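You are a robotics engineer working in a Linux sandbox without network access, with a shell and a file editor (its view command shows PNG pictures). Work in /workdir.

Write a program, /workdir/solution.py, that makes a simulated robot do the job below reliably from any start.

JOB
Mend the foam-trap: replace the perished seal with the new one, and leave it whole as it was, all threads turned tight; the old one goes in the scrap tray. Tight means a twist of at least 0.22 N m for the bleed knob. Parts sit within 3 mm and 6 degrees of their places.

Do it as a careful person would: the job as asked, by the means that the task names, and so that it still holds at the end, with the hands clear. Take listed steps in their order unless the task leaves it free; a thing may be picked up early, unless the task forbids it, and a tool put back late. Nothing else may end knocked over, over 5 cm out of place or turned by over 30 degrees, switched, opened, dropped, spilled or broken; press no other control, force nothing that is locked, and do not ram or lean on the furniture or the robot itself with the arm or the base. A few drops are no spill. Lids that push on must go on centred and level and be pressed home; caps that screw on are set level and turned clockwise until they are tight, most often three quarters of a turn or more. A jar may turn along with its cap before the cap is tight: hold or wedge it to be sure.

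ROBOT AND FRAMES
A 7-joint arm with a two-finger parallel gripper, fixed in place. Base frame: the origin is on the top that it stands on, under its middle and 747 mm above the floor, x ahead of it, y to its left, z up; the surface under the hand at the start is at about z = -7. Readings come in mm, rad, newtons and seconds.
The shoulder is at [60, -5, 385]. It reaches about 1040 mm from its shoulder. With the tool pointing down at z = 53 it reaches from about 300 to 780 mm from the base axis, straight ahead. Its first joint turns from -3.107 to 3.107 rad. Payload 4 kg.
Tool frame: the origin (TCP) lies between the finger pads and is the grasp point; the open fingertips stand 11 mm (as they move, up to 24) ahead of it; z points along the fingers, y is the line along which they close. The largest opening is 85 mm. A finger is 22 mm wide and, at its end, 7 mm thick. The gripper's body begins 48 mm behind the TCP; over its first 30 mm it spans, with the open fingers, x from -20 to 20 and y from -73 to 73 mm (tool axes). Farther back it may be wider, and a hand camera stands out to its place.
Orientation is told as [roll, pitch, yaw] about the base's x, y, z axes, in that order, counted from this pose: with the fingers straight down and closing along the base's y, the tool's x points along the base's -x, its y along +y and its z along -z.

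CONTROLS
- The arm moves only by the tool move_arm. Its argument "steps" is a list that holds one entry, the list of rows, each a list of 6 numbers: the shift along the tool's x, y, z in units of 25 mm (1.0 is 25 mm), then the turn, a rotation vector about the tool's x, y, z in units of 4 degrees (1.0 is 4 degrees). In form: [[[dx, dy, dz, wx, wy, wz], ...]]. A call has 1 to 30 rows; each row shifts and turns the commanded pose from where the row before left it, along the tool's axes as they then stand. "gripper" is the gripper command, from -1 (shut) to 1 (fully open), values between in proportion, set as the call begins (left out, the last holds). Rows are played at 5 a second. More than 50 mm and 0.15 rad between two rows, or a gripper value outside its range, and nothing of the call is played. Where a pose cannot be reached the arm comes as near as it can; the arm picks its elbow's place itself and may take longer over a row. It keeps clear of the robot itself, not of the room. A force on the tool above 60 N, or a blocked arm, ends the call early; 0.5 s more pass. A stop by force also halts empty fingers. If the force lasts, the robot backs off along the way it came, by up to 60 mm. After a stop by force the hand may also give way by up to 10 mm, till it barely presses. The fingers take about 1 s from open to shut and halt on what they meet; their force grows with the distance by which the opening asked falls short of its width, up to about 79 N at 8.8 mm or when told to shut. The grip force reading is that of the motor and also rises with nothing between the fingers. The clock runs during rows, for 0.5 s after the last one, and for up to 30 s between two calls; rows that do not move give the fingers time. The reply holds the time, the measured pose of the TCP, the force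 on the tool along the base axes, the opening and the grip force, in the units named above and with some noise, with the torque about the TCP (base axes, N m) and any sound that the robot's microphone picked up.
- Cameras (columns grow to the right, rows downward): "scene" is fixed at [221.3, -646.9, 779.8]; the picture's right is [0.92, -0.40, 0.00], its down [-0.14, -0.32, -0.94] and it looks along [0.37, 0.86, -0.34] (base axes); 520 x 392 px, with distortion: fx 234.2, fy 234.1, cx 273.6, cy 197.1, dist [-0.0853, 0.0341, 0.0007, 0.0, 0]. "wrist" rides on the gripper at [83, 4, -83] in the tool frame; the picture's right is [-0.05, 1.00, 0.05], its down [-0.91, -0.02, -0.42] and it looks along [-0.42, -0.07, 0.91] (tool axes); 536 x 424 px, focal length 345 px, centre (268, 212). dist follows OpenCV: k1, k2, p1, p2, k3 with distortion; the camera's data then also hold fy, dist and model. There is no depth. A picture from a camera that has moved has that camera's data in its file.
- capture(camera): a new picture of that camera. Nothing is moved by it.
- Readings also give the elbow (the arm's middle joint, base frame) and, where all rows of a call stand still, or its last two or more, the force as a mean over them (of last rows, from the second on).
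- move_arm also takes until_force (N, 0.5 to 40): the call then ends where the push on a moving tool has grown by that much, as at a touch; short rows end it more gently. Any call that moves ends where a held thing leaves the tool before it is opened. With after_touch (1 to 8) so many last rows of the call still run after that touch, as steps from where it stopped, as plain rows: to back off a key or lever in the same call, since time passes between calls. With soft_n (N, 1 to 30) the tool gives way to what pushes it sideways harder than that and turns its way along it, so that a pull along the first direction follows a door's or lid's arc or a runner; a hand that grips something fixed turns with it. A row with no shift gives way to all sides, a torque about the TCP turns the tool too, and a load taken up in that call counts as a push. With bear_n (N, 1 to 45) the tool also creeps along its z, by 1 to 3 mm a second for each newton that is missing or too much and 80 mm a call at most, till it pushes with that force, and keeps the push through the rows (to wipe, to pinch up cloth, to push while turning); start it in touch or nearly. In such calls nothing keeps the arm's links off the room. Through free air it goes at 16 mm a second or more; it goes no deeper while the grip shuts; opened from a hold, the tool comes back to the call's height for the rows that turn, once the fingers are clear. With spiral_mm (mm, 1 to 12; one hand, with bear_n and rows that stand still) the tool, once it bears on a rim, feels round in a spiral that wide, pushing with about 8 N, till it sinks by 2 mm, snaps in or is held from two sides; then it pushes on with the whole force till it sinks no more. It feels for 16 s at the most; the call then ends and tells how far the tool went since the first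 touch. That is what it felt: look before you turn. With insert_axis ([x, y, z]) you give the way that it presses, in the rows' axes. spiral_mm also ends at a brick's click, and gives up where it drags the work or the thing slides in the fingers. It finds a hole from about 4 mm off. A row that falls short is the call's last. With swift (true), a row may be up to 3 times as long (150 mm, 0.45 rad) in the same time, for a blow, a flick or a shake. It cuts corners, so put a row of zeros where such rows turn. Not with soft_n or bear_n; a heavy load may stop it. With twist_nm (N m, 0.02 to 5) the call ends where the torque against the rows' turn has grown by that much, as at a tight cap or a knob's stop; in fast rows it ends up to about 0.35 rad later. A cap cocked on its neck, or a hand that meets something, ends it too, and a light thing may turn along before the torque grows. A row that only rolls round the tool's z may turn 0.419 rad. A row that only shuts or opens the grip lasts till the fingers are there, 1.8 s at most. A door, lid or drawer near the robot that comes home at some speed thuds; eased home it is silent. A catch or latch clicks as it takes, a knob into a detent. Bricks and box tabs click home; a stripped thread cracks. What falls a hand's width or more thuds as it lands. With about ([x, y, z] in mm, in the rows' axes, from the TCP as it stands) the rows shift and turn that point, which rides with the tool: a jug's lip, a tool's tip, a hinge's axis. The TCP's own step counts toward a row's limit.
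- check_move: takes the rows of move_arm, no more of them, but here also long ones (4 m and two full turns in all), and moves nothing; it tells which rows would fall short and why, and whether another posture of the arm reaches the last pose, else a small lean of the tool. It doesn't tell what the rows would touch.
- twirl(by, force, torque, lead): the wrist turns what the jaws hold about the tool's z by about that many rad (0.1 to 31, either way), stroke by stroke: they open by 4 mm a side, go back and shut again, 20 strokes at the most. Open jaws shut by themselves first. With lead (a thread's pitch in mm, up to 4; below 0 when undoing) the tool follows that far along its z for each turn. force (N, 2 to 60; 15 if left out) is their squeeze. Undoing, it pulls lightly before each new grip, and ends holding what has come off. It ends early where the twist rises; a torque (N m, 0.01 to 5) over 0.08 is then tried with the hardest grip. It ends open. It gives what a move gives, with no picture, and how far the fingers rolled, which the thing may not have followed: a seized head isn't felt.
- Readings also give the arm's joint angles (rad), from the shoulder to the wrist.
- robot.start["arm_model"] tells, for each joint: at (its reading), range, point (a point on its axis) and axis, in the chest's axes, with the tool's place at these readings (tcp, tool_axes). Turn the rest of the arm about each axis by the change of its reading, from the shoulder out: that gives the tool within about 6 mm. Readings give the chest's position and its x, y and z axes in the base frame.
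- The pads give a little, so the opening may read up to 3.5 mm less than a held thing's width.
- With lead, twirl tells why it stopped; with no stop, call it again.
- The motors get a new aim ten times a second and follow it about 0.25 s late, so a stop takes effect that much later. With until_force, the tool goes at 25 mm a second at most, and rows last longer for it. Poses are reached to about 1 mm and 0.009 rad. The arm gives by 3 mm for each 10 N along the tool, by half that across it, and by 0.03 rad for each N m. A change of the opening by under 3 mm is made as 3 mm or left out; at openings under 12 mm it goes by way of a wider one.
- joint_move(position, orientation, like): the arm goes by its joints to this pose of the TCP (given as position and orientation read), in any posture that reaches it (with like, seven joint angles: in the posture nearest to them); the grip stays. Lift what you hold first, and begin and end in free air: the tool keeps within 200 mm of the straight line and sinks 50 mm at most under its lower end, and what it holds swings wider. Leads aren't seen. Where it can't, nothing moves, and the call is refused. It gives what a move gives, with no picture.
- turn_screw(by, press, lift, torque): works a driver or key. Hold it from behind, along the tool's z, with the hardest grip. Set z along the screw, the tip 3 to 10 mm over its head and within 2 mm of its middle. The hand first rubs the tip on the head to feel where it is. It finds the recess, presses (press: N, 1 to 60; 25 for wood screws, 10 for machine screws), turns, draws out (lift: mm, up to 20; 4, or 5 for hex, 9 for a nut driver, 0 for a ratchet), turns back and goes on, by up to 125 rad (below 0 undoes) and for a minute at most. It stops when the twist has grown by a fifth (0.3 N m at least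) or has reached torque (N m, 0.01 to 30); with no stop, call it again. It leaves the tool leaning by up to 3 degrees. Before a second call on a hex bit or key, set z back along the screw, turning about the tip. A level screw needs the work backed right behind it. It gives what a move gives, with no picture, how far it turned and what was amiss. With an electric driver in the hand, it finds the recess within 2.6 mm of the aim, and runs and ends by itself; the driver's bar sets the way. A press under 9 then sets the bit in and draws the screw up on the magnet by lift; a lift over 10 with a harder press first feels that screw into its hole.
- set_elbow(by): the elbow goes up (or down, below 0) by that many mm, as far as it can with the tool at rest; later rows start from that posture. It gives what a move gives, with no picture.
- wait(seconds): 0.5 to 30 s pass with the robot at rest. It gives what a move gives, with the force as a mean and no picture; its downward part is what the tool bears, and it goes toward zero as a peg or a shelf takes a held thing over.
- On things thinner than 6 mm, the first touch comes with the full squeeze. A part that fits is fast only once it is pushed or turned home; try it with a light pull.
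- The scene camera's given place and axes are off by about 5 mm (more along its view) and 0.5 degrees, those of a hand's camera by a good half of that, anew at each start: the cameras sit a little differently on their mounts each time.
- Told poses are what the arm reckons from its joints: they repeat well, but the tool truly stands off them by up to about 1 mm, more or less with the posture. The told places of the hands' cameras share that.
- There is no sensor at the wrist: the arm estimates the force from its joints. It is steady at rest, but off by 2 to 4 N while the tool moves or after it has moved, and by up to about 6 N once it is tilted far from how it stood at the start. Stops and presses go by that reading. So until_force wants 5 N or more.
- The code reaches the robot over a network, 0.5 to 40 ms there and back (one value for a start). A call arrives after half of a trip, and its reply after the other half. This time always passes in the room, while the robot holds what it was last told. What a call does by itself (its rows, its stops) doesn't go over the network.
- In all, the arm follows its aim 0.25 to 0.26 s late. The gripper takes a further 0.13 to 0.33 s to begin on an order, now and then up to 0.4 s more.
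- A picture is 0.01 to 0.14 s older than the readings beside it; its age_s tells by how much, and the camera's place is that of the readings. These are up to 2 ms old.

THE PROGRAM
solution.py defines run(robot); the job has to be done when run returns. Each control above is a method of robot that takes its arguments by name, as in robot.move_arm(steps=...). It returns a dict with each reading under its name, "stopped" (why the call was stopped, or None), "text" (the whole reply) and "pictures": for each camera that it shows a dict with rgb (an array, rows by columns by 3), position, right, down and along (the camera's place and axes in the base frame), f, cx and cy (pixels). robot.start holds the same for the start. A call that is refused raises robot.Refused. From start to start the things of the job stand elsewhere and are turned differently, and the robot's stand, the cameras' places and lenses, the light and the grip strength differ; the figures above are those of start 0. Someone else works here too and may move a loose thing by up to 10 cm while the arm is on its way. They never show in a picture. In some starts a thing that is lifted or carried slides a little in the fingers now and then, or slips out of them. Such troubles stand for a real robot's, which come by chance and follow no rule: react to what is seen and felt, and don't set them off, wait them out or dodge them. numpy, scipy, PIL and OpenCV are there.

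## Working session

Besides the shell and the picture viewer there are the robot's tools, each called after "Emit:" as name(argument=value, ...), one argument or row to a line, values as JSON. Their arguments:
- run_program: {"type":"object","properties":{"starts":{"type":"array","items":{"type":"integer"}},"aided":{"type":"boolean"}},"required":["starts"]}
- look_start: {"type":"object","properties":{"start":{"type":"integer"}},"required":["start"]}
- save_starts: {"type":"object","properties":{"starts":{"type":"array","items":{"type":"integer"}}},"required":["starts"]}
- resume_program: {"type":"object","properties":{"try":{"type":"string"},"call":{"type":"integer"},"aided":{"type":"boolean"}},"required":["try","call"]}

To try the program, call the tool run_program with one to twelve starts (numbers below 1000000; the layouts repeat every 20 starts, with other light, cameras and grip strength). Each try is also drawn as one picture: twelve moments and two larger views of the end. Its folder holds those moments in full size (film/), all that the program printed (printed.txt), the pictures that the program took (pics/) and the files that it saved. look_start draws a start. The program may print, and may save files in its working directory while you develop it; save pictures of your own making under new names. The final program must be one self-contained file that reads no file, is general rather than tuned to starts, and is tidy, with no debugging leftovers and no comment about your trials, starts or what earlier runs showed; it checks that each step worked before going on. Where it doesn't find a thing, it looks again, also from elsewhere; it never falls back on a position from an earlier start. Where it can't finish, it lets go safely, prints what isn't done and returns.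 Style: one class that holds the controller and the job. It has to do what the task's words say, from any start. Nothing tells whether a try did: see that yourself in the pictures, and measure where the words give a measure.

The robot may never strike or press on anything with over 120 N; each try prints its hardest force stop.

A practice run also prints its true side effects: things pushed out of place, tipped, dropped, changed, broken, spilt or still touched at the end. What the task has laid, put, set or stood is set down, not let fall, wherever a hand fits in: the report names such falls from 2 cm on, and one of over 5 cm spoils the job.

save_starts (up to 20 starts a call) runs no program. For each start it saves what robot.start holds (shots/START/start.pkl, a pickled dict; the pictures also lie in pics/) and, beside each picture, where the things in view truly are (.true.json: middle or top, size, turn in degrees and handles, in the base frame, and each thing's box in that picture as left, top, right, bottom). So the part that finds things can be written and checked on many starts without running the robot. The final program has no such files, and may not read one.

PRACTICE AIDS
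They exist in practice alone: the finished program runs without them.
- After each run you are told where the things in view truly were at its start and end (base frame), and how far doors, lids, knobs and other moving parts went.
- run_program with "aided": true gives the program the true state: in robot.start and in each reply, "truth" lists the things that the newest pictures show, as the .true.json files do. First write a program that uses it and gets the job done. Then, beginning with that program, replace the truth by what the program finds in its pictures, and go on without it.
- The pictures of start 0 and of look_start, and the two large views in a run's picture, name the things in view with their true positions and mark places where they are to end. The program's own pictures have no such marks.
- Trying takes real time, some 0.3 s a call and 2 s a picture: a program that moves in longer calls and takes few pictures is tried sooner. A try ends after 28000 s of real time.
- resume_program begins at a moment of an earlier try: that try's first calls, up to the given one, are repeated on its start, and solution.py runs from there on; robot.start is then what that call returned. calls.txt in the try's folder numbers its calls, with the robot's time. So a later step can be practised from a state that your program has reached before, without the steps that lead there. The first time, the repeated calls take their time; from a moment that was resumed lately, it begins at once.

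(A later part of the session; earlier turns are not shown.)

View /workdir/dev/t2.png

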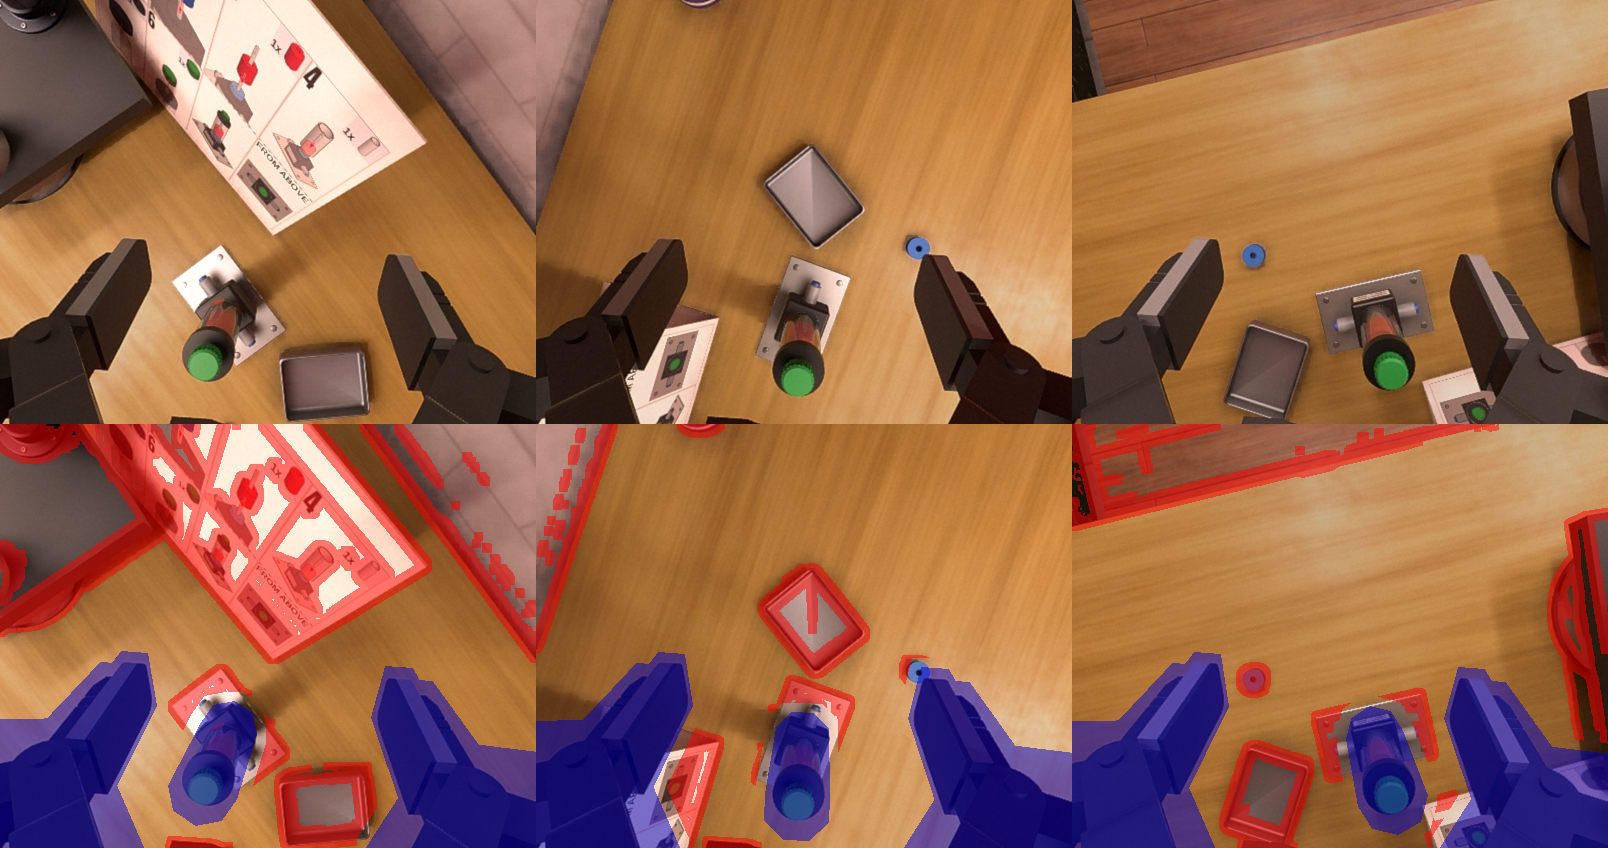

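```bash
cd /workdir && wc -l src/*.py solution.py && cat src/a_vision.py
```

```text
   483 src/a_vision.py
   273 src/b_arm.py
   560 src/c_job.py
  1316 solution.py
  2632 total
"""Mend the foam-trap: strip it, scrap the perished seal, and build it up again on the new one.

Lengths are in mm, in the base frame unless they are said to be in the tool's. A part's place is
told by its foot (the middle of its lower face) and its axis. A heading is the direction in which
the hand's camera stands from the fingers; a lean tips the hand away from that direction.
"""
import re
from contextlib import suppress
from types import SimpleNamespace as Record

import cv2
import numpy as np
from scipy import ndimage
from scipy.spatial.transform import Rotation

UP = np.array([0.0, 0.0, 1.0])
FINGERS_DOWN = np.diag([-1.0, 1.0, -1.0])
SHOULDER = np.array([60.0, 0.0, 385.0])
MAST = np.array([-55.0, 160.0, 0.0])  # a post on the robot's own base, taller than its elbow
HALF_FINGER = 11.0
HIGH = 380.0                          # at this height the hand passes over everything

ROD_TOP = 184.0                       # over the table
THREAD = Record(pitch=1.25, length=7.5)
BODY = [(90.0, 10.0), (65.0, 50.0), (4.0, ROD_TOP)]    # the trap's fixed part as (radius, height)
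TIGHT = 1.0                           # N m; well over the 0.22 asked, as the arm feels twist coarsely
LEAN = np.radians(28)                 # lets the rod pass between the gripper and its camera
SIDES = np.linspace(-2.5, 2.5, 21)    # the headings to choose from, counted from straight outward
SLANTS = np.radians([-35, 55])        # leans, a quarter turn apart, that keep the hand off the table
TRAY = Record(length=130.0, width=100.0, height=25.0, floor=4.0)
CLUTTER_HEIGHT = 270.0                # allowed for whatever else stands on the table
CELL, MAP_REACH = 4.0, 600.0          # the map of the table round the trap

# seat, slack: the foot's height over the table in the whole trap, and how far over that it may
#   be felt to stop without there being anything else that it could have caught on.
# lean, hold, inset, squeeze: the grip; the fingers' lowest corner is `hold` over the foot and
#   `inset` behind the axis, and they are asked for `squeeze` less than the part's width.
# rims: circular edges as (radius, height, face: 1 upper or -1 lower), those of the wall first.
KNOB = Record(name="bleed knob", radius=16.0, height=22.0, seat=172.0, slack=5.0, colour="green",
              lean=0.0, hold=4.0, inset=11.0, squeeze=6.5,
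              rims=[(16.2, 5.5, -1), (16.2, 19.6, 1), (14.2, 22, 1), (10, 0, -1)])
PLATE = Record(name="top plate", radius=28.0, height=18.0, seat=154.0, slack=3.5, colour="black",
               lean=0.0, hold=3.0, inset=11.0, squeeze=6.5,
               rims=[(28, 6, -1), (28, 18, 1), (4.3, 18, 1), (21.5, 0.7, -1)])
TUBE = Record(name="sight tube", radius=25.5, height=110.0, seat=50.0, slack=4.5, colour="clear",
              lean=0.0, hold=78.0, inset=11.0, squeeze=6.5,
              rims=[(25.5, 0, -1), (25.5, 110, 1), (22.2, 0, -1), (22.2, 110, 1)])
FLOAT = Record(name="float", radius=18.0, height=42.0, seat=70.0, slack=10.0, colour="red",
               lean=LEAN, hold=8.0, inset=7.0, squeeze=6.5,
               rims=[(18, 4, -1), (18, 38, 1), (14, 0, -1), (14, 42, 1), (5.3, 0, -1), (5.3, 42, 1)])
NEW_SEAL = Record(name="new seal", radius=17.0, height=12.0, seat=58.0, slack=10.0, colour="blue",
                  lean=LEAN, hold=1.0, inset=4.0, squeeze=3.5,
                  rims=[(17, 0, -1), (17, 12, 1), (5.1, 0, -1), (5.1, 12, 1)])
OLD_SEAL = Record(**{**vars(NEW_SEAL), "name": "perished seal", "colour": "brown"})
ONE_WAY_UP = (KNOB, PLATE)
VIVID = (KNOB, FLOAT, NEW_SEAL)


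# ---------------------------------------------------------------- geometry

def wrap(angle):
    return (angle + np.pi) % (2 * np.pi) - np.pi


def norm(v):
    return np.linalg.norm(v, axis=-1)


def unit(v):
    return v / np.maximum(norm(v), 1e-9)[..., None]


def level(heading):
    return np.array([np.cos(heading), np.sin(heading), 0.0])


def at_height(point, z):
    return np.array([point[0], point[1], z])


def apart(a, b):
    """The distance between points as seen from above."""
    return norm((a - b)[..., :2])


def azimuth(point):
    return np.arctan2(point[1] - SHOULDER[1], point[0] - SHOULDER[0])


def attitude(heading, lean=0.0):
    """The tool's axes, as columns."""
    return Rotation.from_euler("xyz", [0, lean, heading + np.pi]).as_matrix() @ FINGERS_DOWN


def fingertip(opening):
    """How far the fingertips stand ahead of the TCP; their links swing on an arc."""
    return np.sqrt(57.15 ** 2 - (opening / 2 - 5.5) ** 2) - 32.6


def circle(middle, radius, count=8, axis=UP):
    first = unit(np.cross(axis, np.eye(3)[np.argmin(np.abs(axis))]))
    angles = np.arange(count)[:, None] * 2 * np.pi / count
    return middle + radius * (np.cos(angles) * first + np.sin(angles) * np.cross(axis, first))


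def grid(middle, reach, step, along=(1, 0, 0), across=(0, 1, 0)):
    """A square of points; the first index runs `along`, the second `across`."""
    ticks = np.arange(-round(reach / step), round(reach / step) + 1) * step
    return middle + ticks[:, None, None] * np.array(along) + ticks[None, :, None] * np.array(across)


def resting_axes(part):
    """The ways in which a part can come to rest; those that are alike at both ends have half as many."""
    count = max(18, round(part.height / 3))
    axes = [UP] + [level(angle) for angle in np.arange(count) * np.pi / count]
    return axes + [-axis for axis in axes if part in ONE_WAY_UP]


def stance(part, axis):
    """The way from a resting part's place, on the table under its middle, to its foot."""
    return (part.height / 2 if abs(axis[2]) > 0.5 else part.radius) * UP - part.height / 2 * axis


# ---------------------------------------------------------------- pictures

def make_view(picture):
    """A picture as a pinhole camera, with its chroma and the strength of its edges."""
    rgb = np.asarray(picture["rgb"], np.float32)
    focal = np.array([picture["f"], picture.get("fy", picture["f"])], float)
    centre = np.array([picture["cx"], picture["cy"]], float) - 0.5
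    if picture.get("dist") is not None:
        lens = np.array([[focal[0], 0, centre[0]], [0, focal[1], centre[1]], [0, 0, 1]])
        rgb = cv2.undistort(rgb, lens, np.asarray(picture["dist"], float))
    soft = np.log(cv2.GaussianBlur(rgb, (0, 0), 1.2) + 12)
    chroma = np.dstack([soft[..., 0] - soft[..., 1], soft[..., 1] - soft[..., 2]])
    light = np.sqrt(cv2.GaussianBlur(rgb.mean(2), (0, 0), 0.8) + 12) / 6
    layers = np.dstack([light, chroma])
    du, dv = (cv2.Scharr(layers, -1, *order) / 32 for order in ((1, 0), (0, 1)))
    return Record(place=np.array(picture["position"], float), focal=focal, centre=centre,
                  axes=np.array([picture[k] for k in ("right", "down", "along")], float),
                  chroma=chroma, open=np.ones(rgb.shape[:2], np.float32),
                  edges=np.dstack([(du * du).sum(2), (du * dv).sum(2), (dv * dv).sum(2)]))


def project(view, points):
    local = (points - view.place) @ view.axes.T
    return view.centre + view.focal * local[..., :2] / np.maximum(local[..., 2:], 1.0)


def sight(view, pixels, z):
    """The points at height z that pixels show."""
    rays = ((pixels - view.centre) / view.focal) @ view.axes[:2] + view.axes[2]
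    return view.place + rays * (z - view.place[2]) / np.minimum(rays[..., 2:], -1e-3)


def sample(image, pixels):
    """An image's values at an array of pixels; zero outside it."""
    count = pixels.size // 2
    rows = np.resize(np.clip(pixels, -9, 9999).astype(np.float32), (count // 500 + 1, 500, 2))
    values = cv2.remap(np.asarray(image, np.float32), rows, None, cv2.INTER_LINEAR)
    return values.reshape(-1, *image.shape[2:])[:count].reshape(pixels.shape[:-1] + image.shape[2:])


def edge_strength(view, pixels, normals):
    """How sharply the picture changes across a line, and how sharply in all."""
    uu, uv, vv = np.moveaxis(sample(view.edges, pixels), -1, 0)
    nu, nv = normals[..., 0], normals[..., 1]
    return np.sqrt(np.abs(uu * nu * nu + 2 * uv * nu * nv + vv * nv * nv)), np.sqrt(uu + vv)


def trace(view, points, tangents):
    """Points on lines in space as pixels, with the lines' normals in the picture."""
    pixels = project(view, points)
    return pixels, unit(project(view, points + 0.2 * tangents) - pixels)[..., ::-1] * [1, -1]


def edge_score(view, points, tangents, visible=True):
    """Per outline: the summed evidence for its edges, and the number of its points in view."""
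    pixels, normals = trace(view, points, tangents)
    across, total = edge_strength(view, pixels, normals)
    along = np.sqrt(np.abs(total ** 2 - across ** 2))
    weight = visible * sample(view.open, pixels)
    return (weight * np.maximum(across - 2 * along, 0) / (total + 0.02)).sum(-1), weight.sum(-1)


def colour_mask(view, colour, wood=None):
    """The pixels that have a part's colour, or the table's, whose chroma is `wood`."""
    red, yellow = view.chroma[..., 0], view.chroma[..., 1]
    if colour == "green":
        in_glare = (red < -0.02) & (np.abs(yellow - 0.42) < 0.17)
        return (red < -0.15) & (yellow > 0.1) | in_glare
    if colour == "blue":
        return (red < 0.0) & (yellow < -0.1) & (red + yellow < -0.35)
    depth = view.chroma @ wood / (wood @ wood)
    hue = wrap(np.arctan2(yellow, red) - np.arctan2(wood[1], wood[0]))
    bare = (depth > 0.62) & (depth < 1.7) & (np.abs(hue) < 0.22)
    if colour == "wood":
        return bare
    if colour == "red":
        return red > max(0.45, wood[0] + 0.17)
    if colour == "brown":
        return (red > 0.15) & (red < 0.75) & (yellow > 0.0)
    if colour == "black":
        return (norm(view.chroma) < 0.5) & ~bare
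    return (depth > 0.25) & (np.abs(hue) < 1.0)


def sharp_mask(view, spread, least=0.04):
    """The pixels near an edge that is sharper than the table's grain."""
    return ndimage.maximum_filter(view.edges[..., 0] + view.edges[..., 2], spread) > least ** 2


def outline(part, feet, axis, eye, count=36):
    """Points on a part's rims and flanks for each foot, their tangents, and which the eye sees."""
    feet = np.asarray(feet)[..., None, :]
    lines = []
    for radius, height, face in part.rims:
        spokes = circle(0, 1, count if radius > 8 else count // 2, axis)
        points = feet + height * axis + radius * spokes
        rays = unit(eye - points)
        rise = rays @ axis
        visible = (np.abs(rise) if part is TUBE else face * rise) > 0.2
        if radius > 8:
            visible |= ((rays * spokes).sum(-1) > 0) & ((radius >= part.radius) | (face * rise > -0.5))
        else:
            drift = (rays - rise[..., None] * axis) * (part.height / (np.abs(rise) + 1e-6))[..., None]
            visible |= norm(radius * spokes + drift) < radius - 0.5
        lines.append((points, np.cross(axis, spokes), visible))
    (radius, low, _), (_, high, _) = part.rims[:2]
    side = np.cross(axis, eye - feet)
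    cosine = np.minimum(radius / (norm(side) + 1e-6), 1.0)[..., None]
    heights = np.linspace(low, high, 2 + max(2, round(count * (high - low) / 180)))[1:-1, None]
    for sign in (-1, 1):
        spoke = cosine * np.cross(unit(side), axis) + sign * np.sqrt(1 - cosine ** 2) * unit(side)
        lines.append((feet + radius * spoke + heights * axis, axis, cosine[..., 0] < 0.7))
    return (np.concatenate([p for p, _, _ in lines], -2),
            np.concatenate([np.broadcast_to(t, p.shape) for p, t, _ in lines], -2),
            np.concatenate([np.broadcast_to(v, p.shape[:-1]) for p, _, v in lines], -1))


def colour_share(part, views, feet, axis, wood):
    """For each foot: how much of a part there would show the part's colour."""
    points = circle(np.asarray(feet)[..., None, :] + 0.7 * part.height * axis, 0.65 * part.radius, 8, axis)
    hits, seen = 0.0, 1e-3
    for view in views:
        pixels = project(view, points)
        hits = hits + sample(colour_mask(view, part.colour, wood) * view.open, pixels).sum(-1)
        seen = seen + sample(view.open, pixels).sum(-1)
    return hits / seen


def likeliest(part, views, feet, axis, wood, least_share=0.3):
    """The foot, out of many, at which colour and edges speak most for the part; and its score."""
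    feet = feet.reshape(-1, 3)
    best = (feet[0] if len(feet) else np.zeros(3), 0.0)
    for batch in np.array_split(feet, 1 + len(feet) // 1500):
        share = colour_share(part, views, batch, axis, wood)
        batch, share = batch[share >= least_share], share[share >= least_share]
        if len(batch):
            evidence, seen = np.sum(
                [edge_score(v, *outline(part, batch, axis, v.place, 24)) for v in views], 0)
            score = evidence / (np.maximum(seen, 15 + part.height / 2) + 15) * (0.5 + 0.5 * share)
            if score.max() > best[1]:
                best = (batch[score.argmax()], score.max())
    return best


def edge_offsets(view, pixels, normals, reach):
    """How far along each normal the nearest clear edge lies, and whether there is one."""
    steps = np.arange(-reach - 0.5, reach + 0.75, 0.5)
    across, total = edge_strength(view, pixels[:, None] + steps[:, None] * normals[:, None],
                                  normals[:, None])
    before, here, after = across[:, :-2], across[:, 1:-1], across[:, 2:]
    peaks = (here >= before) & (here > after) & (here > 0.85 * total[:, 1:-1]) & (here > 0.012)
    merit = peaks * np.sqrt(here) * np.exp(-(steps[1:-1] / reach) ** 2)
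    pick = np.arange(len(pixels)), merit.argmax(1)
    bend = np.maximum(2 * here[pick] - before[pick] - after[pick], 1e-9)
    return steps[1:-1][pick[1]] + np.clip(0.25 * (after[pick] - before[pick]) / bend, -1, 1), peaks[pick]


def fit_part(part, views, foot, axis, freedoms):
    """Pull a part's outline onto the pictures' edges.

    Each freedom is a shift and a turn (six numbers) as large as the doubt about it. `match` in
    the result is the share of the visible outline that ends on an edge.
    """
    freedoms = np.array(freedoms, float)

    def pose(amounts):
        change = amounts @ freedoms
        new_axis = Rotation.from_rotvec(change[3:]).apply(axis)
        return foot + change[:3] + part.height * (axis - new_axis), new_axis

    amounts = np.zeros(len(freedoms))
    for reach in (5, 4, 3, 2.5, 2, 2, 2):
        now, now_axis = pose(amounts)
        clues = []
        for view in views:
            points, tangents, visible = outline(part, now, now_axis, view.place, 72)
            pixels, normals = trace(view, points, tangents)
            gap, found = edge_offsets(view, pixels, normals, reach)
            levers = points - now - part.height * now_axis
            moves = freedoms[:, None, :3] + np.cross(freedoms[:, None, 3:], levers)
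            slope = 100 * ((project(view, points + moves / 100) - pixels) * normals).sum(-1).T
            shown = visible & (sample(view.open, pixels) > 0.9)
            clues.append((slope[shown], gap[shown], found[shown]))
        slope, gap, found = map(np.concatenate, zip(*clues))
        weighted = slope.T * found / (1 + (gap / (0.3 * reach)) ** 2) / 4
        amounts += np.linalg.solve(weighted @ slope + np.eye(len(amounts)), weighted @ gap - amounts)
    now, now_axis = pose(amounts)
    match = (found & (np.abs(gap) < 1.0)).sum() / (max(len(gap), 0.6 * visible.sum()) + 10)
    return Record(foot=now, axis=now_axis, match=match)


def shifts(x, y, z):
    return np.diag([x, y, z, 0, 0, 0])[:3]


def find_part(part, views, places, axes, wood, least_share):
    """The place and axis, out of many, with which a resting part fits the pictures best.

    One that may have fallen can also be propped on something, if that fits clearly better.
    """
    guesses = [(*likeliest(part, views, places + stance(part, axis), axis, wood, least_share), axis)
               for axis in axes]
    fallen, finds = len(axes) > 1, []
    flat, propped = np.diag([4, 4, 0.4, 0, 0, 0.15]), np.diag([4, 4, 3, 0.2, 0.2, 0.15])
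    for foot, _, axis in sorted(guesses, key=lambda guess: -guess[1])[:8]:
        for freedoms, handicap in ((flat, 0.0), (propped, 0.2))[:1 + fallen]:
            fit = fit_part(part, views, foot, axis, freedoms)
            score = likeliest(part, views, fit.foot, fit.axis, wood, least_share)[1]
            finds.append(Record(part=part, place=fit.foot - stance(part, fit.axis), axis=fit.axis,
                                fallen=fallen, merit=fit.match + score, score=score, handicap=handicap))
    return max(finds, key=lambda find: find.merit - find.handicap)


def stands_out(part, views, places, wood):
    """Which places show the part's colour, and sharp edges in every view that they lie in."""
    plain = colour_share(part, views, places + (part.radius - 0.7 * part.height) * UP, UP, wood) < 0.3
    for view in views:
        spread = round(2.2 * part.radius * view.focal[0] / view.place[2])
        smooth = ~sharp_mask(view, spread, 0.025 if part is TUBE else 0.04)
        plain |= sample(smooth * view.open, project(view, places + part.radius * UP)) > 0.5
    return ~plain


def hide(view, corners):
    """Leave the pixels that show a convex body out of a view."""
    cv2.fillConvexPoly(view.open, cv2.convexHull(project(view, corners).round().astype(np.int32)), 0)


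def hide_fingers(view, position, axes, opening):
    """Leave each finger's pad, rib and links out of a view."""
    pad, tip = opening / 2, fingertip(opening)
    pieces = [[(12, pad + y, tip + z) for y in (-0.3, 9) for z in (1, -39)],
              [(9, pad + y, tip + z) for y, z in ((5, -2), (16, -2), (18, -45), (5, -45))],
              [(15, pad + 2, tip - 35), (15, pad + 34, tip - 38), (20, pad + 48, -62),
               (21, pad + 3, tip - 43), (21, 4, -72)]]
    for side in (-1, 1):
        for piece in pieces:
            corners = np.array([(sign * x, side * y, z) for x, y, z in piece for sign in (-1, 1)])
            hide(view, position + corners @ axes.T)


def news(view, earlier, z):
    """A view less the edges that an earlier one, from about the same place over height z, had too."""
    pixels = np.indices(view.open.shape[::-1]).T
    now, then = (v.edges[..., 0] + v.edges[..., 2] for v in (view, earlier))
    then = sample(ndimage.maximum_filter(then * earlier.open, 5), project(earlier, sight(view, pixels, z)))
    fresh = (now > 2.5 * then) & ndimage.binary_erosion(view.open, iterations=5)
    return Record(**{**vars(view), "edges": view.edges * fresh[..., None]})


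def sight_plate(view, trap, wood):
    """Where one view puts the top plate of a trap that is roughly known, and the line of sight."""
    feet = np.array([grid(trap + (KNOB.seat + z) * UP, 14, 1) for z in range(-12, 13, 6)])
    knob = fit_part(KNOB, [view], likeliest(KNOB, [view], feet, UP, wood, 0.0)[0], UP, shifts(6, 6, 8)).foot
    green = cv2.dilate(colour_mask(view, "green").astype(np.uint8), np.ones((5, 5)))
    rim, fits = [Record(**{**vars(view), "open": view.open * (1 - green)})], []
    for depth in (-12, -6, 0, 6):
        feet = grid(knob + depth * unit(view.place - knob) - PLATE.height * UP, 4, 0.5)
        fits.append(fit_part(PLATE, rim, likeliest(PLATE, rim, feet, UP, wood)[0], UP, shifts(6, 6, 8)))
    fit = max(fits, key=lambda fit: fit.match)
    return Record(foot=fit.foot, match=fit.match, ray=fit.foot + PLATE.height * UP - view.place)


def knob_guesses(view):
    """(merit, place) for each green spot that could be the knob on top of the trap."""
    vivid = colour_mask(view, "green") & (view.chroma[..., 0] < -0.15)
    _, _, stats, middles = cv2.connectedComponentsWithStats(vivid.astype(np.uint8))
    guesses = []
    for area, pixel in zip(stats[1:, cv2.CC_STAT_AREA], middles[1:]):
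        place = sight(view, pixel, KNOB.seat + 8)
        size = np.sqrt(area) * ((place - view.place) @ view.axes[2]) / view.focal[0]
        if 12 < size < 60 and 230 < apart(place, SHOULDER) < 760:
            below = np.array([at_height(place, z) for z in range(60, 120, 5)])
            redness = sample(view.chroma @ [1.0, -1.0], project(view, below)).max()
            guesses.append((np.clip(redness, 0, 0.5) - 2 * abs(np.log(size / 30)), place))
    return guesses


def solve_mount(sightings, height, doubt):
    """The foot that all sightings agree on, and the camera's shift and turn that make them agree."""
    rows = [np.diag([0, 0, 1 / doubt] + [1 / 3.0] * 3 + [1 / 0.005] * 3)]
    values = [rows[0][2] * height]
    for s in sightings:
        along = np.outer(unit(s.ray), unit(s.ray))
        weight = (np.eye(3) - along) / 0.4 + along / (0.6 * (norm(s.ray) / 150) ** 2)
        rows.append(weight @ np.hstack([np.eye(3), -s.axes, np.cross(s.ray, s.axes.T).T]))
        values.append(weight @ s.foot)
    return np.split(np.linalg.lstsq(np.vstack(rows), np.concatenate(values), rcond=None)[0], 3)


def table_chroma(views, trap):
    """The table's colour, taken from a ring round the trap."""
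    ring = grid(trap, 260, 10)
    ring = ring[(apart(ring, trap) > 110) & (apart(ring, trap) < 260)]
    values = [sample(v.chroma, project(v, ring))[sample(v.open, project(v, ring)) > 0.9] for v in views]
    return np.median(np.concatenate(values), 0)


def bare_votes(views, points, wood):
    """For each point: in how many views it shows bare table, and in how many it shows at all."""
    pixels = [project(view, points) for view in views]
    bare = sum(sample(colour_mask(v, "wood", wood) * v.open, p) for v, p in zip(views, pixels))
    return bare, sum(sample(v.open, p) for v, p in zip(views, pixels))


def clutter_map(views, cells, wood):
    """The cells that no view shows as table, or in which some view shows an edge that is very sharp
    or of a foreign colour. Glare, into which the table's colour fades smoothly, counts as table."""
    table = foreign = False
    for view in views:
        bare, sharp = colour_mask(view, "wood", wood), sharp_mask(view, 9)
        glare = ndimage.binary_propagation(bare & ~sharp, mask=colour_mask(view, "clear", wood) & ~sharp)
        shown, pixels = ndimage.minimum_filter(view.open, 19), project(view, cells)
        table |= sample((bare | glare) * view.open, pixels) > 0.5
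        foreign |= sample((sharp & ~bare | sharp_mask(view, 7, 0.08)) * shown, pixels) > 0.5
    return foreign | ~table


def tray_gap(points, middle, turn):
    """How far points lie outside the tray's rim as seen from above; below zero inside it."""
    local = np.abs((points - middle) @ np.array([level(turn), level(turn + np.pi / 2)]).T)
    return (local - [TRAY.length / 2, TRAY.width / 2]).max(-1)


def tray_rim(turn):
    """Points on the straight stretches of the tray's rim, from its middle, with their tangents."""
    points, tangents = [], []
    for quarter, (out, run) in enumerate([(TRAY.length, TRAY.width), (TRAY.width, TRAY.length)] * 2):
        normal, tangent = level(turn + quarter * np.pi / 2), level(turn + (quarter + 1) * np.pi / 2)
        points += [normal * (out / 2 - 1) + tangent * run * t for t in np.linspace(-0.4, 0.4, 12)]
        tangents += [tangent] * 12
    return np.array(points), np.array(tangents)


def find_tray(views, near, reach, trap, wood):
    """The tray as a patch of its size that is not table, set exactly by its rim's edges."""
    points = grid(at_height(near, trap[2] + TRAY.height), reach + 90, CELL)
    bare, seen = bare_votes(views, points - 8 * UP, wood)
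    foreign = ((seen - 2 * bare) / np.maximum(seen, 1)).astype(np.float32)
    allowed = (apart(points, trap) > 95) & (apart(points, near) <= reach)
    patches = []
    for turn in np.radians(np.arange(0, 180, 10)):
        gap = tray_gap(grid(np.zeros(3), 104, CELL), np.zeros(3), turn)
        inside, around = gap < -2, (gap > 6) & (gap < 20)
        kernel = inside / inside.sum() - around / around.sum()
        patches.append(cv2.filter2D(foreign, -1, kernel / 2, borderType=cv2.BORDER_CONSTANT))
    merit = np.max(patches, 0)
    best = Record(middle=near, turn=0.0, score=0.0)
    for _ in range(3):
        peak = np.unravel_index((merit * allowed).argmax(), merit.shape)
        middles = grid(points[peak], 15, 1.5).reshape(-1, 1, 3)
        for turn in np.radians(np.arange(0, 180, 2)):
            rim, tangents = tray_rim(turn)
            evidence, count = np.sum([edge_score(v, middles + rim, tangents) for v in views], 0)
            score = evidence / (count + 10) * min(2 * merit[peak], 1.0)
            if score.max() > best.score:
                best = Record(middle=at_height(middles[score.argmax(), 0], trap[2]), turn=turn,
                              score=score.max())
        allowed &= apart(points, points[peak]) > 40
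    return best
```

```bash
cd /workdir && cat src/b_arm.py
```

```text
# ---------------------------------------------------------------- the hand's room and reach

def working_grip(part, heading):
    """The grip on a standing part with which it goes onto the rod and off it.

    A grip's points are told from the part's place: `tcp` is where the hand goes, and `foot` and
    `up` are what is to be lowest, and to point up, when the part is set down.
    """
    axes = attitude(heading, part.lean)
    corner = part.hold * UP - part.inset * level(heading)
    return Record(heading=heading, lean=part.lean, width=2 * part.radius, foot=np.zeros(3), up=UP,
                  tcp=corner + HALF_FINGER * axes[:, 0] - fingertip(2 * part.radius) * axes[:, 2],
                  axis=UP, makeshift=False)


def makeshift_grips(part, axis):
    """Grips that only fetch a part from a cramped place, or give it a quarter turn toward upright."""
    middle = stance(part, axis) + part.height / 2 * axis

    def grip(heading, lean, up=UP, width=2 * part.radius):
        fingers = attitude(heading, lean)[:, 2]
        half = part.height / 2 if abs(up @ axis) > 0.5 else part.radius
        tip = middle + 5 * fingers + max(0.0, half - 30) * up
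        tip[2] = max(tip[2], 1.5 + HALF_FINGER * abs(np.sin(lean)))
        return Record(heading=heading, lean=lean, width=width, foot=middle - half * up, up=up,
                      tcp=tip - fingertip(width) * fingers, axis=axis, makeshift=True)

    top, compass = np.arctan2(axis[1], axis[0]), np.arange(12) * np.pi / 6
    if axis[2] > 0.5:
        return [grip(heading, SLANTS[0]) for heading in compass]
    if axis[2] < -0.5:
        rising, fetches = compass, []
    else:
        rising = [top] if part in ONE_WAY_UP else [top, top + np.pi]
        fetches = [grip(top, 0.0), grip(top + np.pi, 0.0)]
        fetches += [grip(top + turn, lean, width=part.height) for turn in (np.pi / 2, -np.pi / 2)
                    for lean in (0.0, *SLANTS) if part is not TUBE]
    return fetches + [grip(side + turn, lean, level(side))
                      for side in rising for turn, lean in zip((0, np.pi), SLANTS)]


def gape(width):
    """The opening with which the fingers come and go."""
    return min(width + 22, 85.0)


def leeway(part):
    """The room to keep under a carried part, which may slide down as far as the fingers reach."""
    return max(20.0, part.height - part.hold + 6)


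def hand_balls(opening):
    """Balls (x, y, z, radius) in the tool's frame that cover the fingers, hand and cameras."""
    pad, tip = opening / 2, fingertip(opening)
    side = [(-6, pad + 4, tip - 5, 7), (6, pad + 4, tip - 5, 7), (0, pad + 8, tip - 30, 13),
            (0, pad + 22, -30, 19), (0, 52, -62, 22), (55, 25, -150, 30)]
    middle = [(0, 0, -120, 42), (-42, 0, -100, 26), (82, 0, -95, 24), (0, 0, -190, 42),
              (0, 0, -250, 45), (0, 0, -310, 55)]
    return np.array(side + [(x, -y, z, r) for x, y, z, r in side] + middle, float)


def stages(start, end, step):
    """Poses (position, heading, lean), a row apart, that lead from `start` to `end`."""
    turn = abs(end[1] - start[1]) + abs(end[2] - start[2])
    count = int(np.ceil(max(norm(end[0] - start[0]) / step, turn / 0.12, 1)))
    return list(zip(*(np.linspace(first, last, count + 1)[1:] for first, last in zip(start, end))))


def follow(model, joints, position, heading, lean):
    """The arm's joint angles at a pose close by, reached by their least motion; and its elbow."""
    points = np.vstack([model["point"], model["tcp"]]) + SHOULDER[2] * UP
    axes = unit(np.vstack([model["axis"], model["tool_axes"]]))
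    for index, change in enumerate(joints - model["at"]):
        turn = cv2.Rodrigues(change * axes[index])[0].T
        points[index:] = points[index] + (points[index:] - points[index]) @ turn
        axes[index:] = axes[index:] @ turn
    way = np.append((position - points[7]) / 1000, cv2.Rodrigues(attitude(heading, lean) @ axes[7:])[0])
    effects = np.hstack([np.cross(axes[:7], points[7] - points[:7]) / 1000, axes[:7]])
    return joints + effects @ np.linalg.solve(effects.T @ effects + 1e-4 * np.eye(6), way), points[3]


class FoamTrapJob:
    """The controller and the job."""

    def __init__(self, robot):
        self.robot = robot
        self.model = robot.start["arm_model"]
        self.aim, self.aim_axes = np.zeros(3), np.eye(3)    # the pose that the arm was last told
        self.camera_shift, self.camera_turn = np.zeros(3), np.zeros(3)
        self.trap = None                  # where the rod's axis meets the table
        self.wood = self.tray = None
        self.first_views = []             # of the table, before anything was moved
        self.room = None                  # map of the distance from the nearest clutter
        self.duds = []                    # places where the part in hand was sought or set down in vain
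        self.misses = []                  # grips that have failed on that part
        self.stack = [OLD_SEAL, FLOAT, TUBE, PLATE, KNOB]
        self.loose = {}                   # part's name -> its part, place and axis off the trap
        self.held = None                  # the gripped part, with its grip in the tool's frame
        self.read(robot.start)

    # ------------------------------------------------------------ controller

    def read(self, reply, trust=1.0):
        """Take in a reply. Readings are coarse, so the told pose follows them only by `trust`."""
        self.position = np.array(reply["position"], float)
        self.axes = Rotation.from_euler("xyz", reply["orientation"]).as_matrix() @ FINGERS_DOWN
        self.opening = float(reply["gripper_width"])
        self.grip_force = float(reply["finger_force"])
        self.joints = np.array(reply["joint angles"], float)
        self.aim = self.aim + trust * (self.position - self.aim)
        slip = Rotation.from_matrix(self.axes @ self.aim_axes.T).as_rotvec()
        self.aim_axes = Rotation.from_rotvec(trust * slip).as_matrix() @ self.aim_axes
        unwound = azimuth(self.position) + self.joints[6]
        self.heading = unwound + wrap(np.arctan2(self.aim_axes[1, 0], self.aim_axes[0, 0]) - unwound)
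        self.lean = np.arcsin(self.aim_axes[2, 0])
        if self.held and not self.grips(self.held.width):
            self.held = None
            raise InterruptedError("it left the fingers")
        return reply["stopped"] or ""

    def grips(self, width):
        """Whether a thing that wide keeps the fingers apart; a dip in their force alone is no loss."""
        return (-3 if self.grip_force > 6 else -2) < self.opening - width < 2

    def unwound(self, goal, heading):
        """A heading in the turn that the wrist reaches without running into its stop."""
        outward = azimuth(self.aim) + wrap(azimuth(goal) - azimuth(self.aim))
        return outward + wrap(heading - outward)

    def strain(self, path):
        """Zero where the arm follows a path with ease; about 1 at a joint's stop, with shoulder, elbow
        or wrist straight, the elbow far out to the side or at the mast, or the forearm rolled over."""
        joints, pose, strains = self.joints, (self.aim, self.heading, self.lean), []
        low, high = np.transpose(self.model["range"])
        for goal, heading, lean in path:
            for pose in stages(pose, (goal, self.unwound(goal, heading), lean), 40.0):
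                joints, elbow = follow(self.model, joints, *pose)
                margin = np.minimum(joints - low, high - joints).min()
                sideways = abs((elbow - SHOULDER) @ level(azimuth(pose[0]) + np.pi / 2))
                jutting = max((sideways - 170) / 180, (150 - apart(elbow, MAST)) / 70)
                straight = (([0.25, 0.6, 0.55] - joints[1::2]) / [0.2, 0.4, 0.4]).max()
                rolled = (abs(joints[4]) - 1.2) / 0.8
                strains.append(max(0.0, (0.35 - margin) / 0.3, straight, jutting, rolled))
        return (max(strains) + strains[-1]) / 2 + 3 * max(0.0, max(strains) - 0.8)

    def move(self, goal, heading=None, lean=None, step=40.0, **options):
        """Go straight to a pose, `step` mm a row. Tells whether the hand got there unstopped."""
        heading = self.heading if heading is None else self.unwound(goal, heading)
        lean = self.lean if lean is None else lean
        start, turn = self.aim, abs(heading - self.heading) + abs(lean - self.lean)
        square = attitude(self.heading, self.lean)
        skew = Rotation.from_matrix(self.aim_axes @ square.T).as_rotvec()
        poses = [(start, Rotation.from_rotvec(left * unit(skew)).as_matrix() @ square)
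                 for left in np.arange(0, norm(skew) - 0.02, 0.12)[::-1]]
        poses += [(place, attitude(*angles))
                  for place, *angles in stages((start, self.heading, self.lean), (goal, heading, lean), step)]
        for first in range(0, len(poses), 30):
            rows = []
            for place, axes in poses[first:first + 30]:
                rotation = Rotation.from_matrix(self.aim_axes.T @ axes).as_rotvec(degrees=True)
                rows.append(np.append((place - self.aim) @ self.aim_axes / 25, rotation / 4).tolist())
                self.aim, self.aim_axes = place, axes
            reply = self.robot.move_arm(steps=[rows], **options)
            short = bool(reply["stopped"]) or norm(reply["position"] - self.aim) > 4
            if short:
                way = unit(goal - start)
                self.aim = start + way * ((reply["position"] - start) @ way)
            astray = short and (turn > 0.03 or norm(reply["position"] - self.aim) > 2)
            self.read(reply, 1.0 if astray else 0.35)
            if short:
                return False
        return True

    def set_jaws(self, opening, rest=1):
        reply = self.robot.move_arm(steps=[[[0.0] * 6] * rest],
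                                    gripper=float(np.clip(opening / 42.5 - 1, -1, 1)))
        self.read(reply, 1.0 if reply["stopped"] else 0.0)

    def look(self):
        """A view from the hand's camera, corrected for how it truly sits on its bracket."""
        view = make_view(self.robot.capture(camera="wrist")["pictures"]["wrist"])
        view.place += self.axes @ self.camera_shift
        view.axes = Rotation.from_rotvec(self.axes @ self.camera_turn).apply(view.axes)
        hide_fingers(view, self.position, self.axes, self.opening)
        return view

    def swing(self, outward, reach, height, lean=0.0):
        """Go by the joints to a pose, with the elbow up and the wrist unwound."""
        place = at_height(SHOULDER + reach * level(outward), height)
        try:
            self.read(self.robot.joint_move(
                position=place.tolist(), orientation=[0.0, lean, float(wrap(outward + np.pi))],
                like=[float(outward), 0.3, 0.0, 1.4, 0.0, 1.4, 0.0]))
        except self.robot.Refused:
            self.move(place, outward, lean)

    def unfold(self):
        """Bring the arm into an easy posture high over the table. From behind the mast it comes
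        round with the hand drawn in over the shoulder."""
        mast, reach = azimuth(MAST), np.clip(apart(self.position, SHOULDER), 400, 500)
        outward = min(azimuth(self.position), mast - 1.0)
        if min(azimuth(self.position), self.joints[0]) > mast - 0.15:
            self.swing(mast + 0.6, 400, 450)
            for side in (mast + 0.6, outward):
                self.swing(side, 100, 650, 0.35)
        self.swing(outward, reach, 420)

    def look_from(self, *pose):
        if self.aim[2] < 320:
            self.move(at_height(self.aim, 320))
        self.move(*pose)
        return Record(**vars(self.look()), pose=pose)

    def look_down(self, spot, side, height, lean=0.0):
        """A view from high over a spot, or from as near to that as the arm comes with ease."""
        easy, heading = at_height(SHOULDER + level(azimuth(spot)) * 520, height), azimuth(spot) + side
        place = min(np.linspace(at_height(spot, height), easy, 9),
                    key=lambda at: max(self.strain([(at, heading, lean)]), 0.6) + apart(at, spot) / 900)
        return self.look_from(place, heading, lean)

    # ------------------------------------------------------------ finding the things

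    def find_trap(self):
        """Try each green spot from close by; with none left, sweep the table for more."""
        guesses = [g for picture in self.robot.start["pictures"].values()
                   for g in knob_guesses(make_view(picture))]
        self.unfold()
        sweep = [SHOULDER + 530 * level(np.clip(azimuth(self.position) + turn, -2.6, azimuth(MAST) - 0.5))
                 for turn in (0, 0.7, -0.7, 1.3, -1.3)]
        tried = []
        while guesses or sweep:
            if not guesses:
                guesses = knob_guesses(self.look_down(sweep.pop(0), 0.0, 450, 0.15))
                guesses += knob_guesses(make_view(self.robot.capture(camera="scene")["pictures"]["scene"]))
                continue
            guesses.sort(key=lambda guess: guess[0])
            place = guesses.pop()[1]
            if any(apart(place, other) < 50 for other in tried):
                continue
            tried.append(place)
            views = [self.look_down(place, side, 340) for side in (1.2, -1.2)]
            feet = np.array([grid(at_height(place, KNOB.seat + z), 90, 2) for z in (-20, -8, 4, 16)])
            foot, score = likeliest(KNOB, views, feet, UP, None)
            self.trap = fit_part(KNOB, views, foot, UP, shifts(5, 5, 10)).foot - KNOB.seat * UP
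            self.wood = table_chroma(views, self.trap)
            if score > 0.08 and np.mean([sight_plate(v, self.trap, self.wood).match for v in views]) > 0.45:
                return
        raise RuntimeError("the foam-trap was not found")

    def calibrate(self):
        """Look at the top plate from all round and touch it: that fixes the trap and the camera."""
        outward = azimuth(self.trap)
        sightings = []
        for height, side, lean in ((230, -0.8, 0), (230, -2.3, 0), (230, -1.6, LEAN), (300, -2.3, 0),
                                   (300, 0.8, 0), (230, 2.3, 0), (230, 1.6, LEAN), (230, 0.8, 0)):
            self.move(self.trap + height * UP, outward + side, lean)
            sightings.append(Record(**vars(sight_plate(self.look(), self.trap, self.wood)), axes=self.axes))
        usual = np.median([s.match for s in sightings])
        sightings = [s for s in sightings if s.match > max(0.3, 0.65 * usual)]
        if len(sightings) < 5:
            raise RuntimeError("the top of the foam-trap could not be measured")
        foot = solve_mount(sightings, self.trap[2] + PLATE.seat, 20.0)[0]
        straddle = 2 * KNOB.radius + 10
        touch = foot + (PLATE.height + fingertip(straddle)) * UP
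        self.set_jaws(straddle)
        if not self.move(touch + 8 * UP, outward, 0.0) or self.move(touch - 8 * UP, step=1.0, until_force=6):
            raise RuntimeError("the top plate was not felt where it was seen")
        felt = self.position[2] - fingertip(self.opening) - PLATE.height
        foot, self.camera_shift, self.camera_turn = solve_mount(sightings, felt, 0.2)
        self.trap = foot - PLATE.seat * UP
        self.move(touch + 40 * UP)
```

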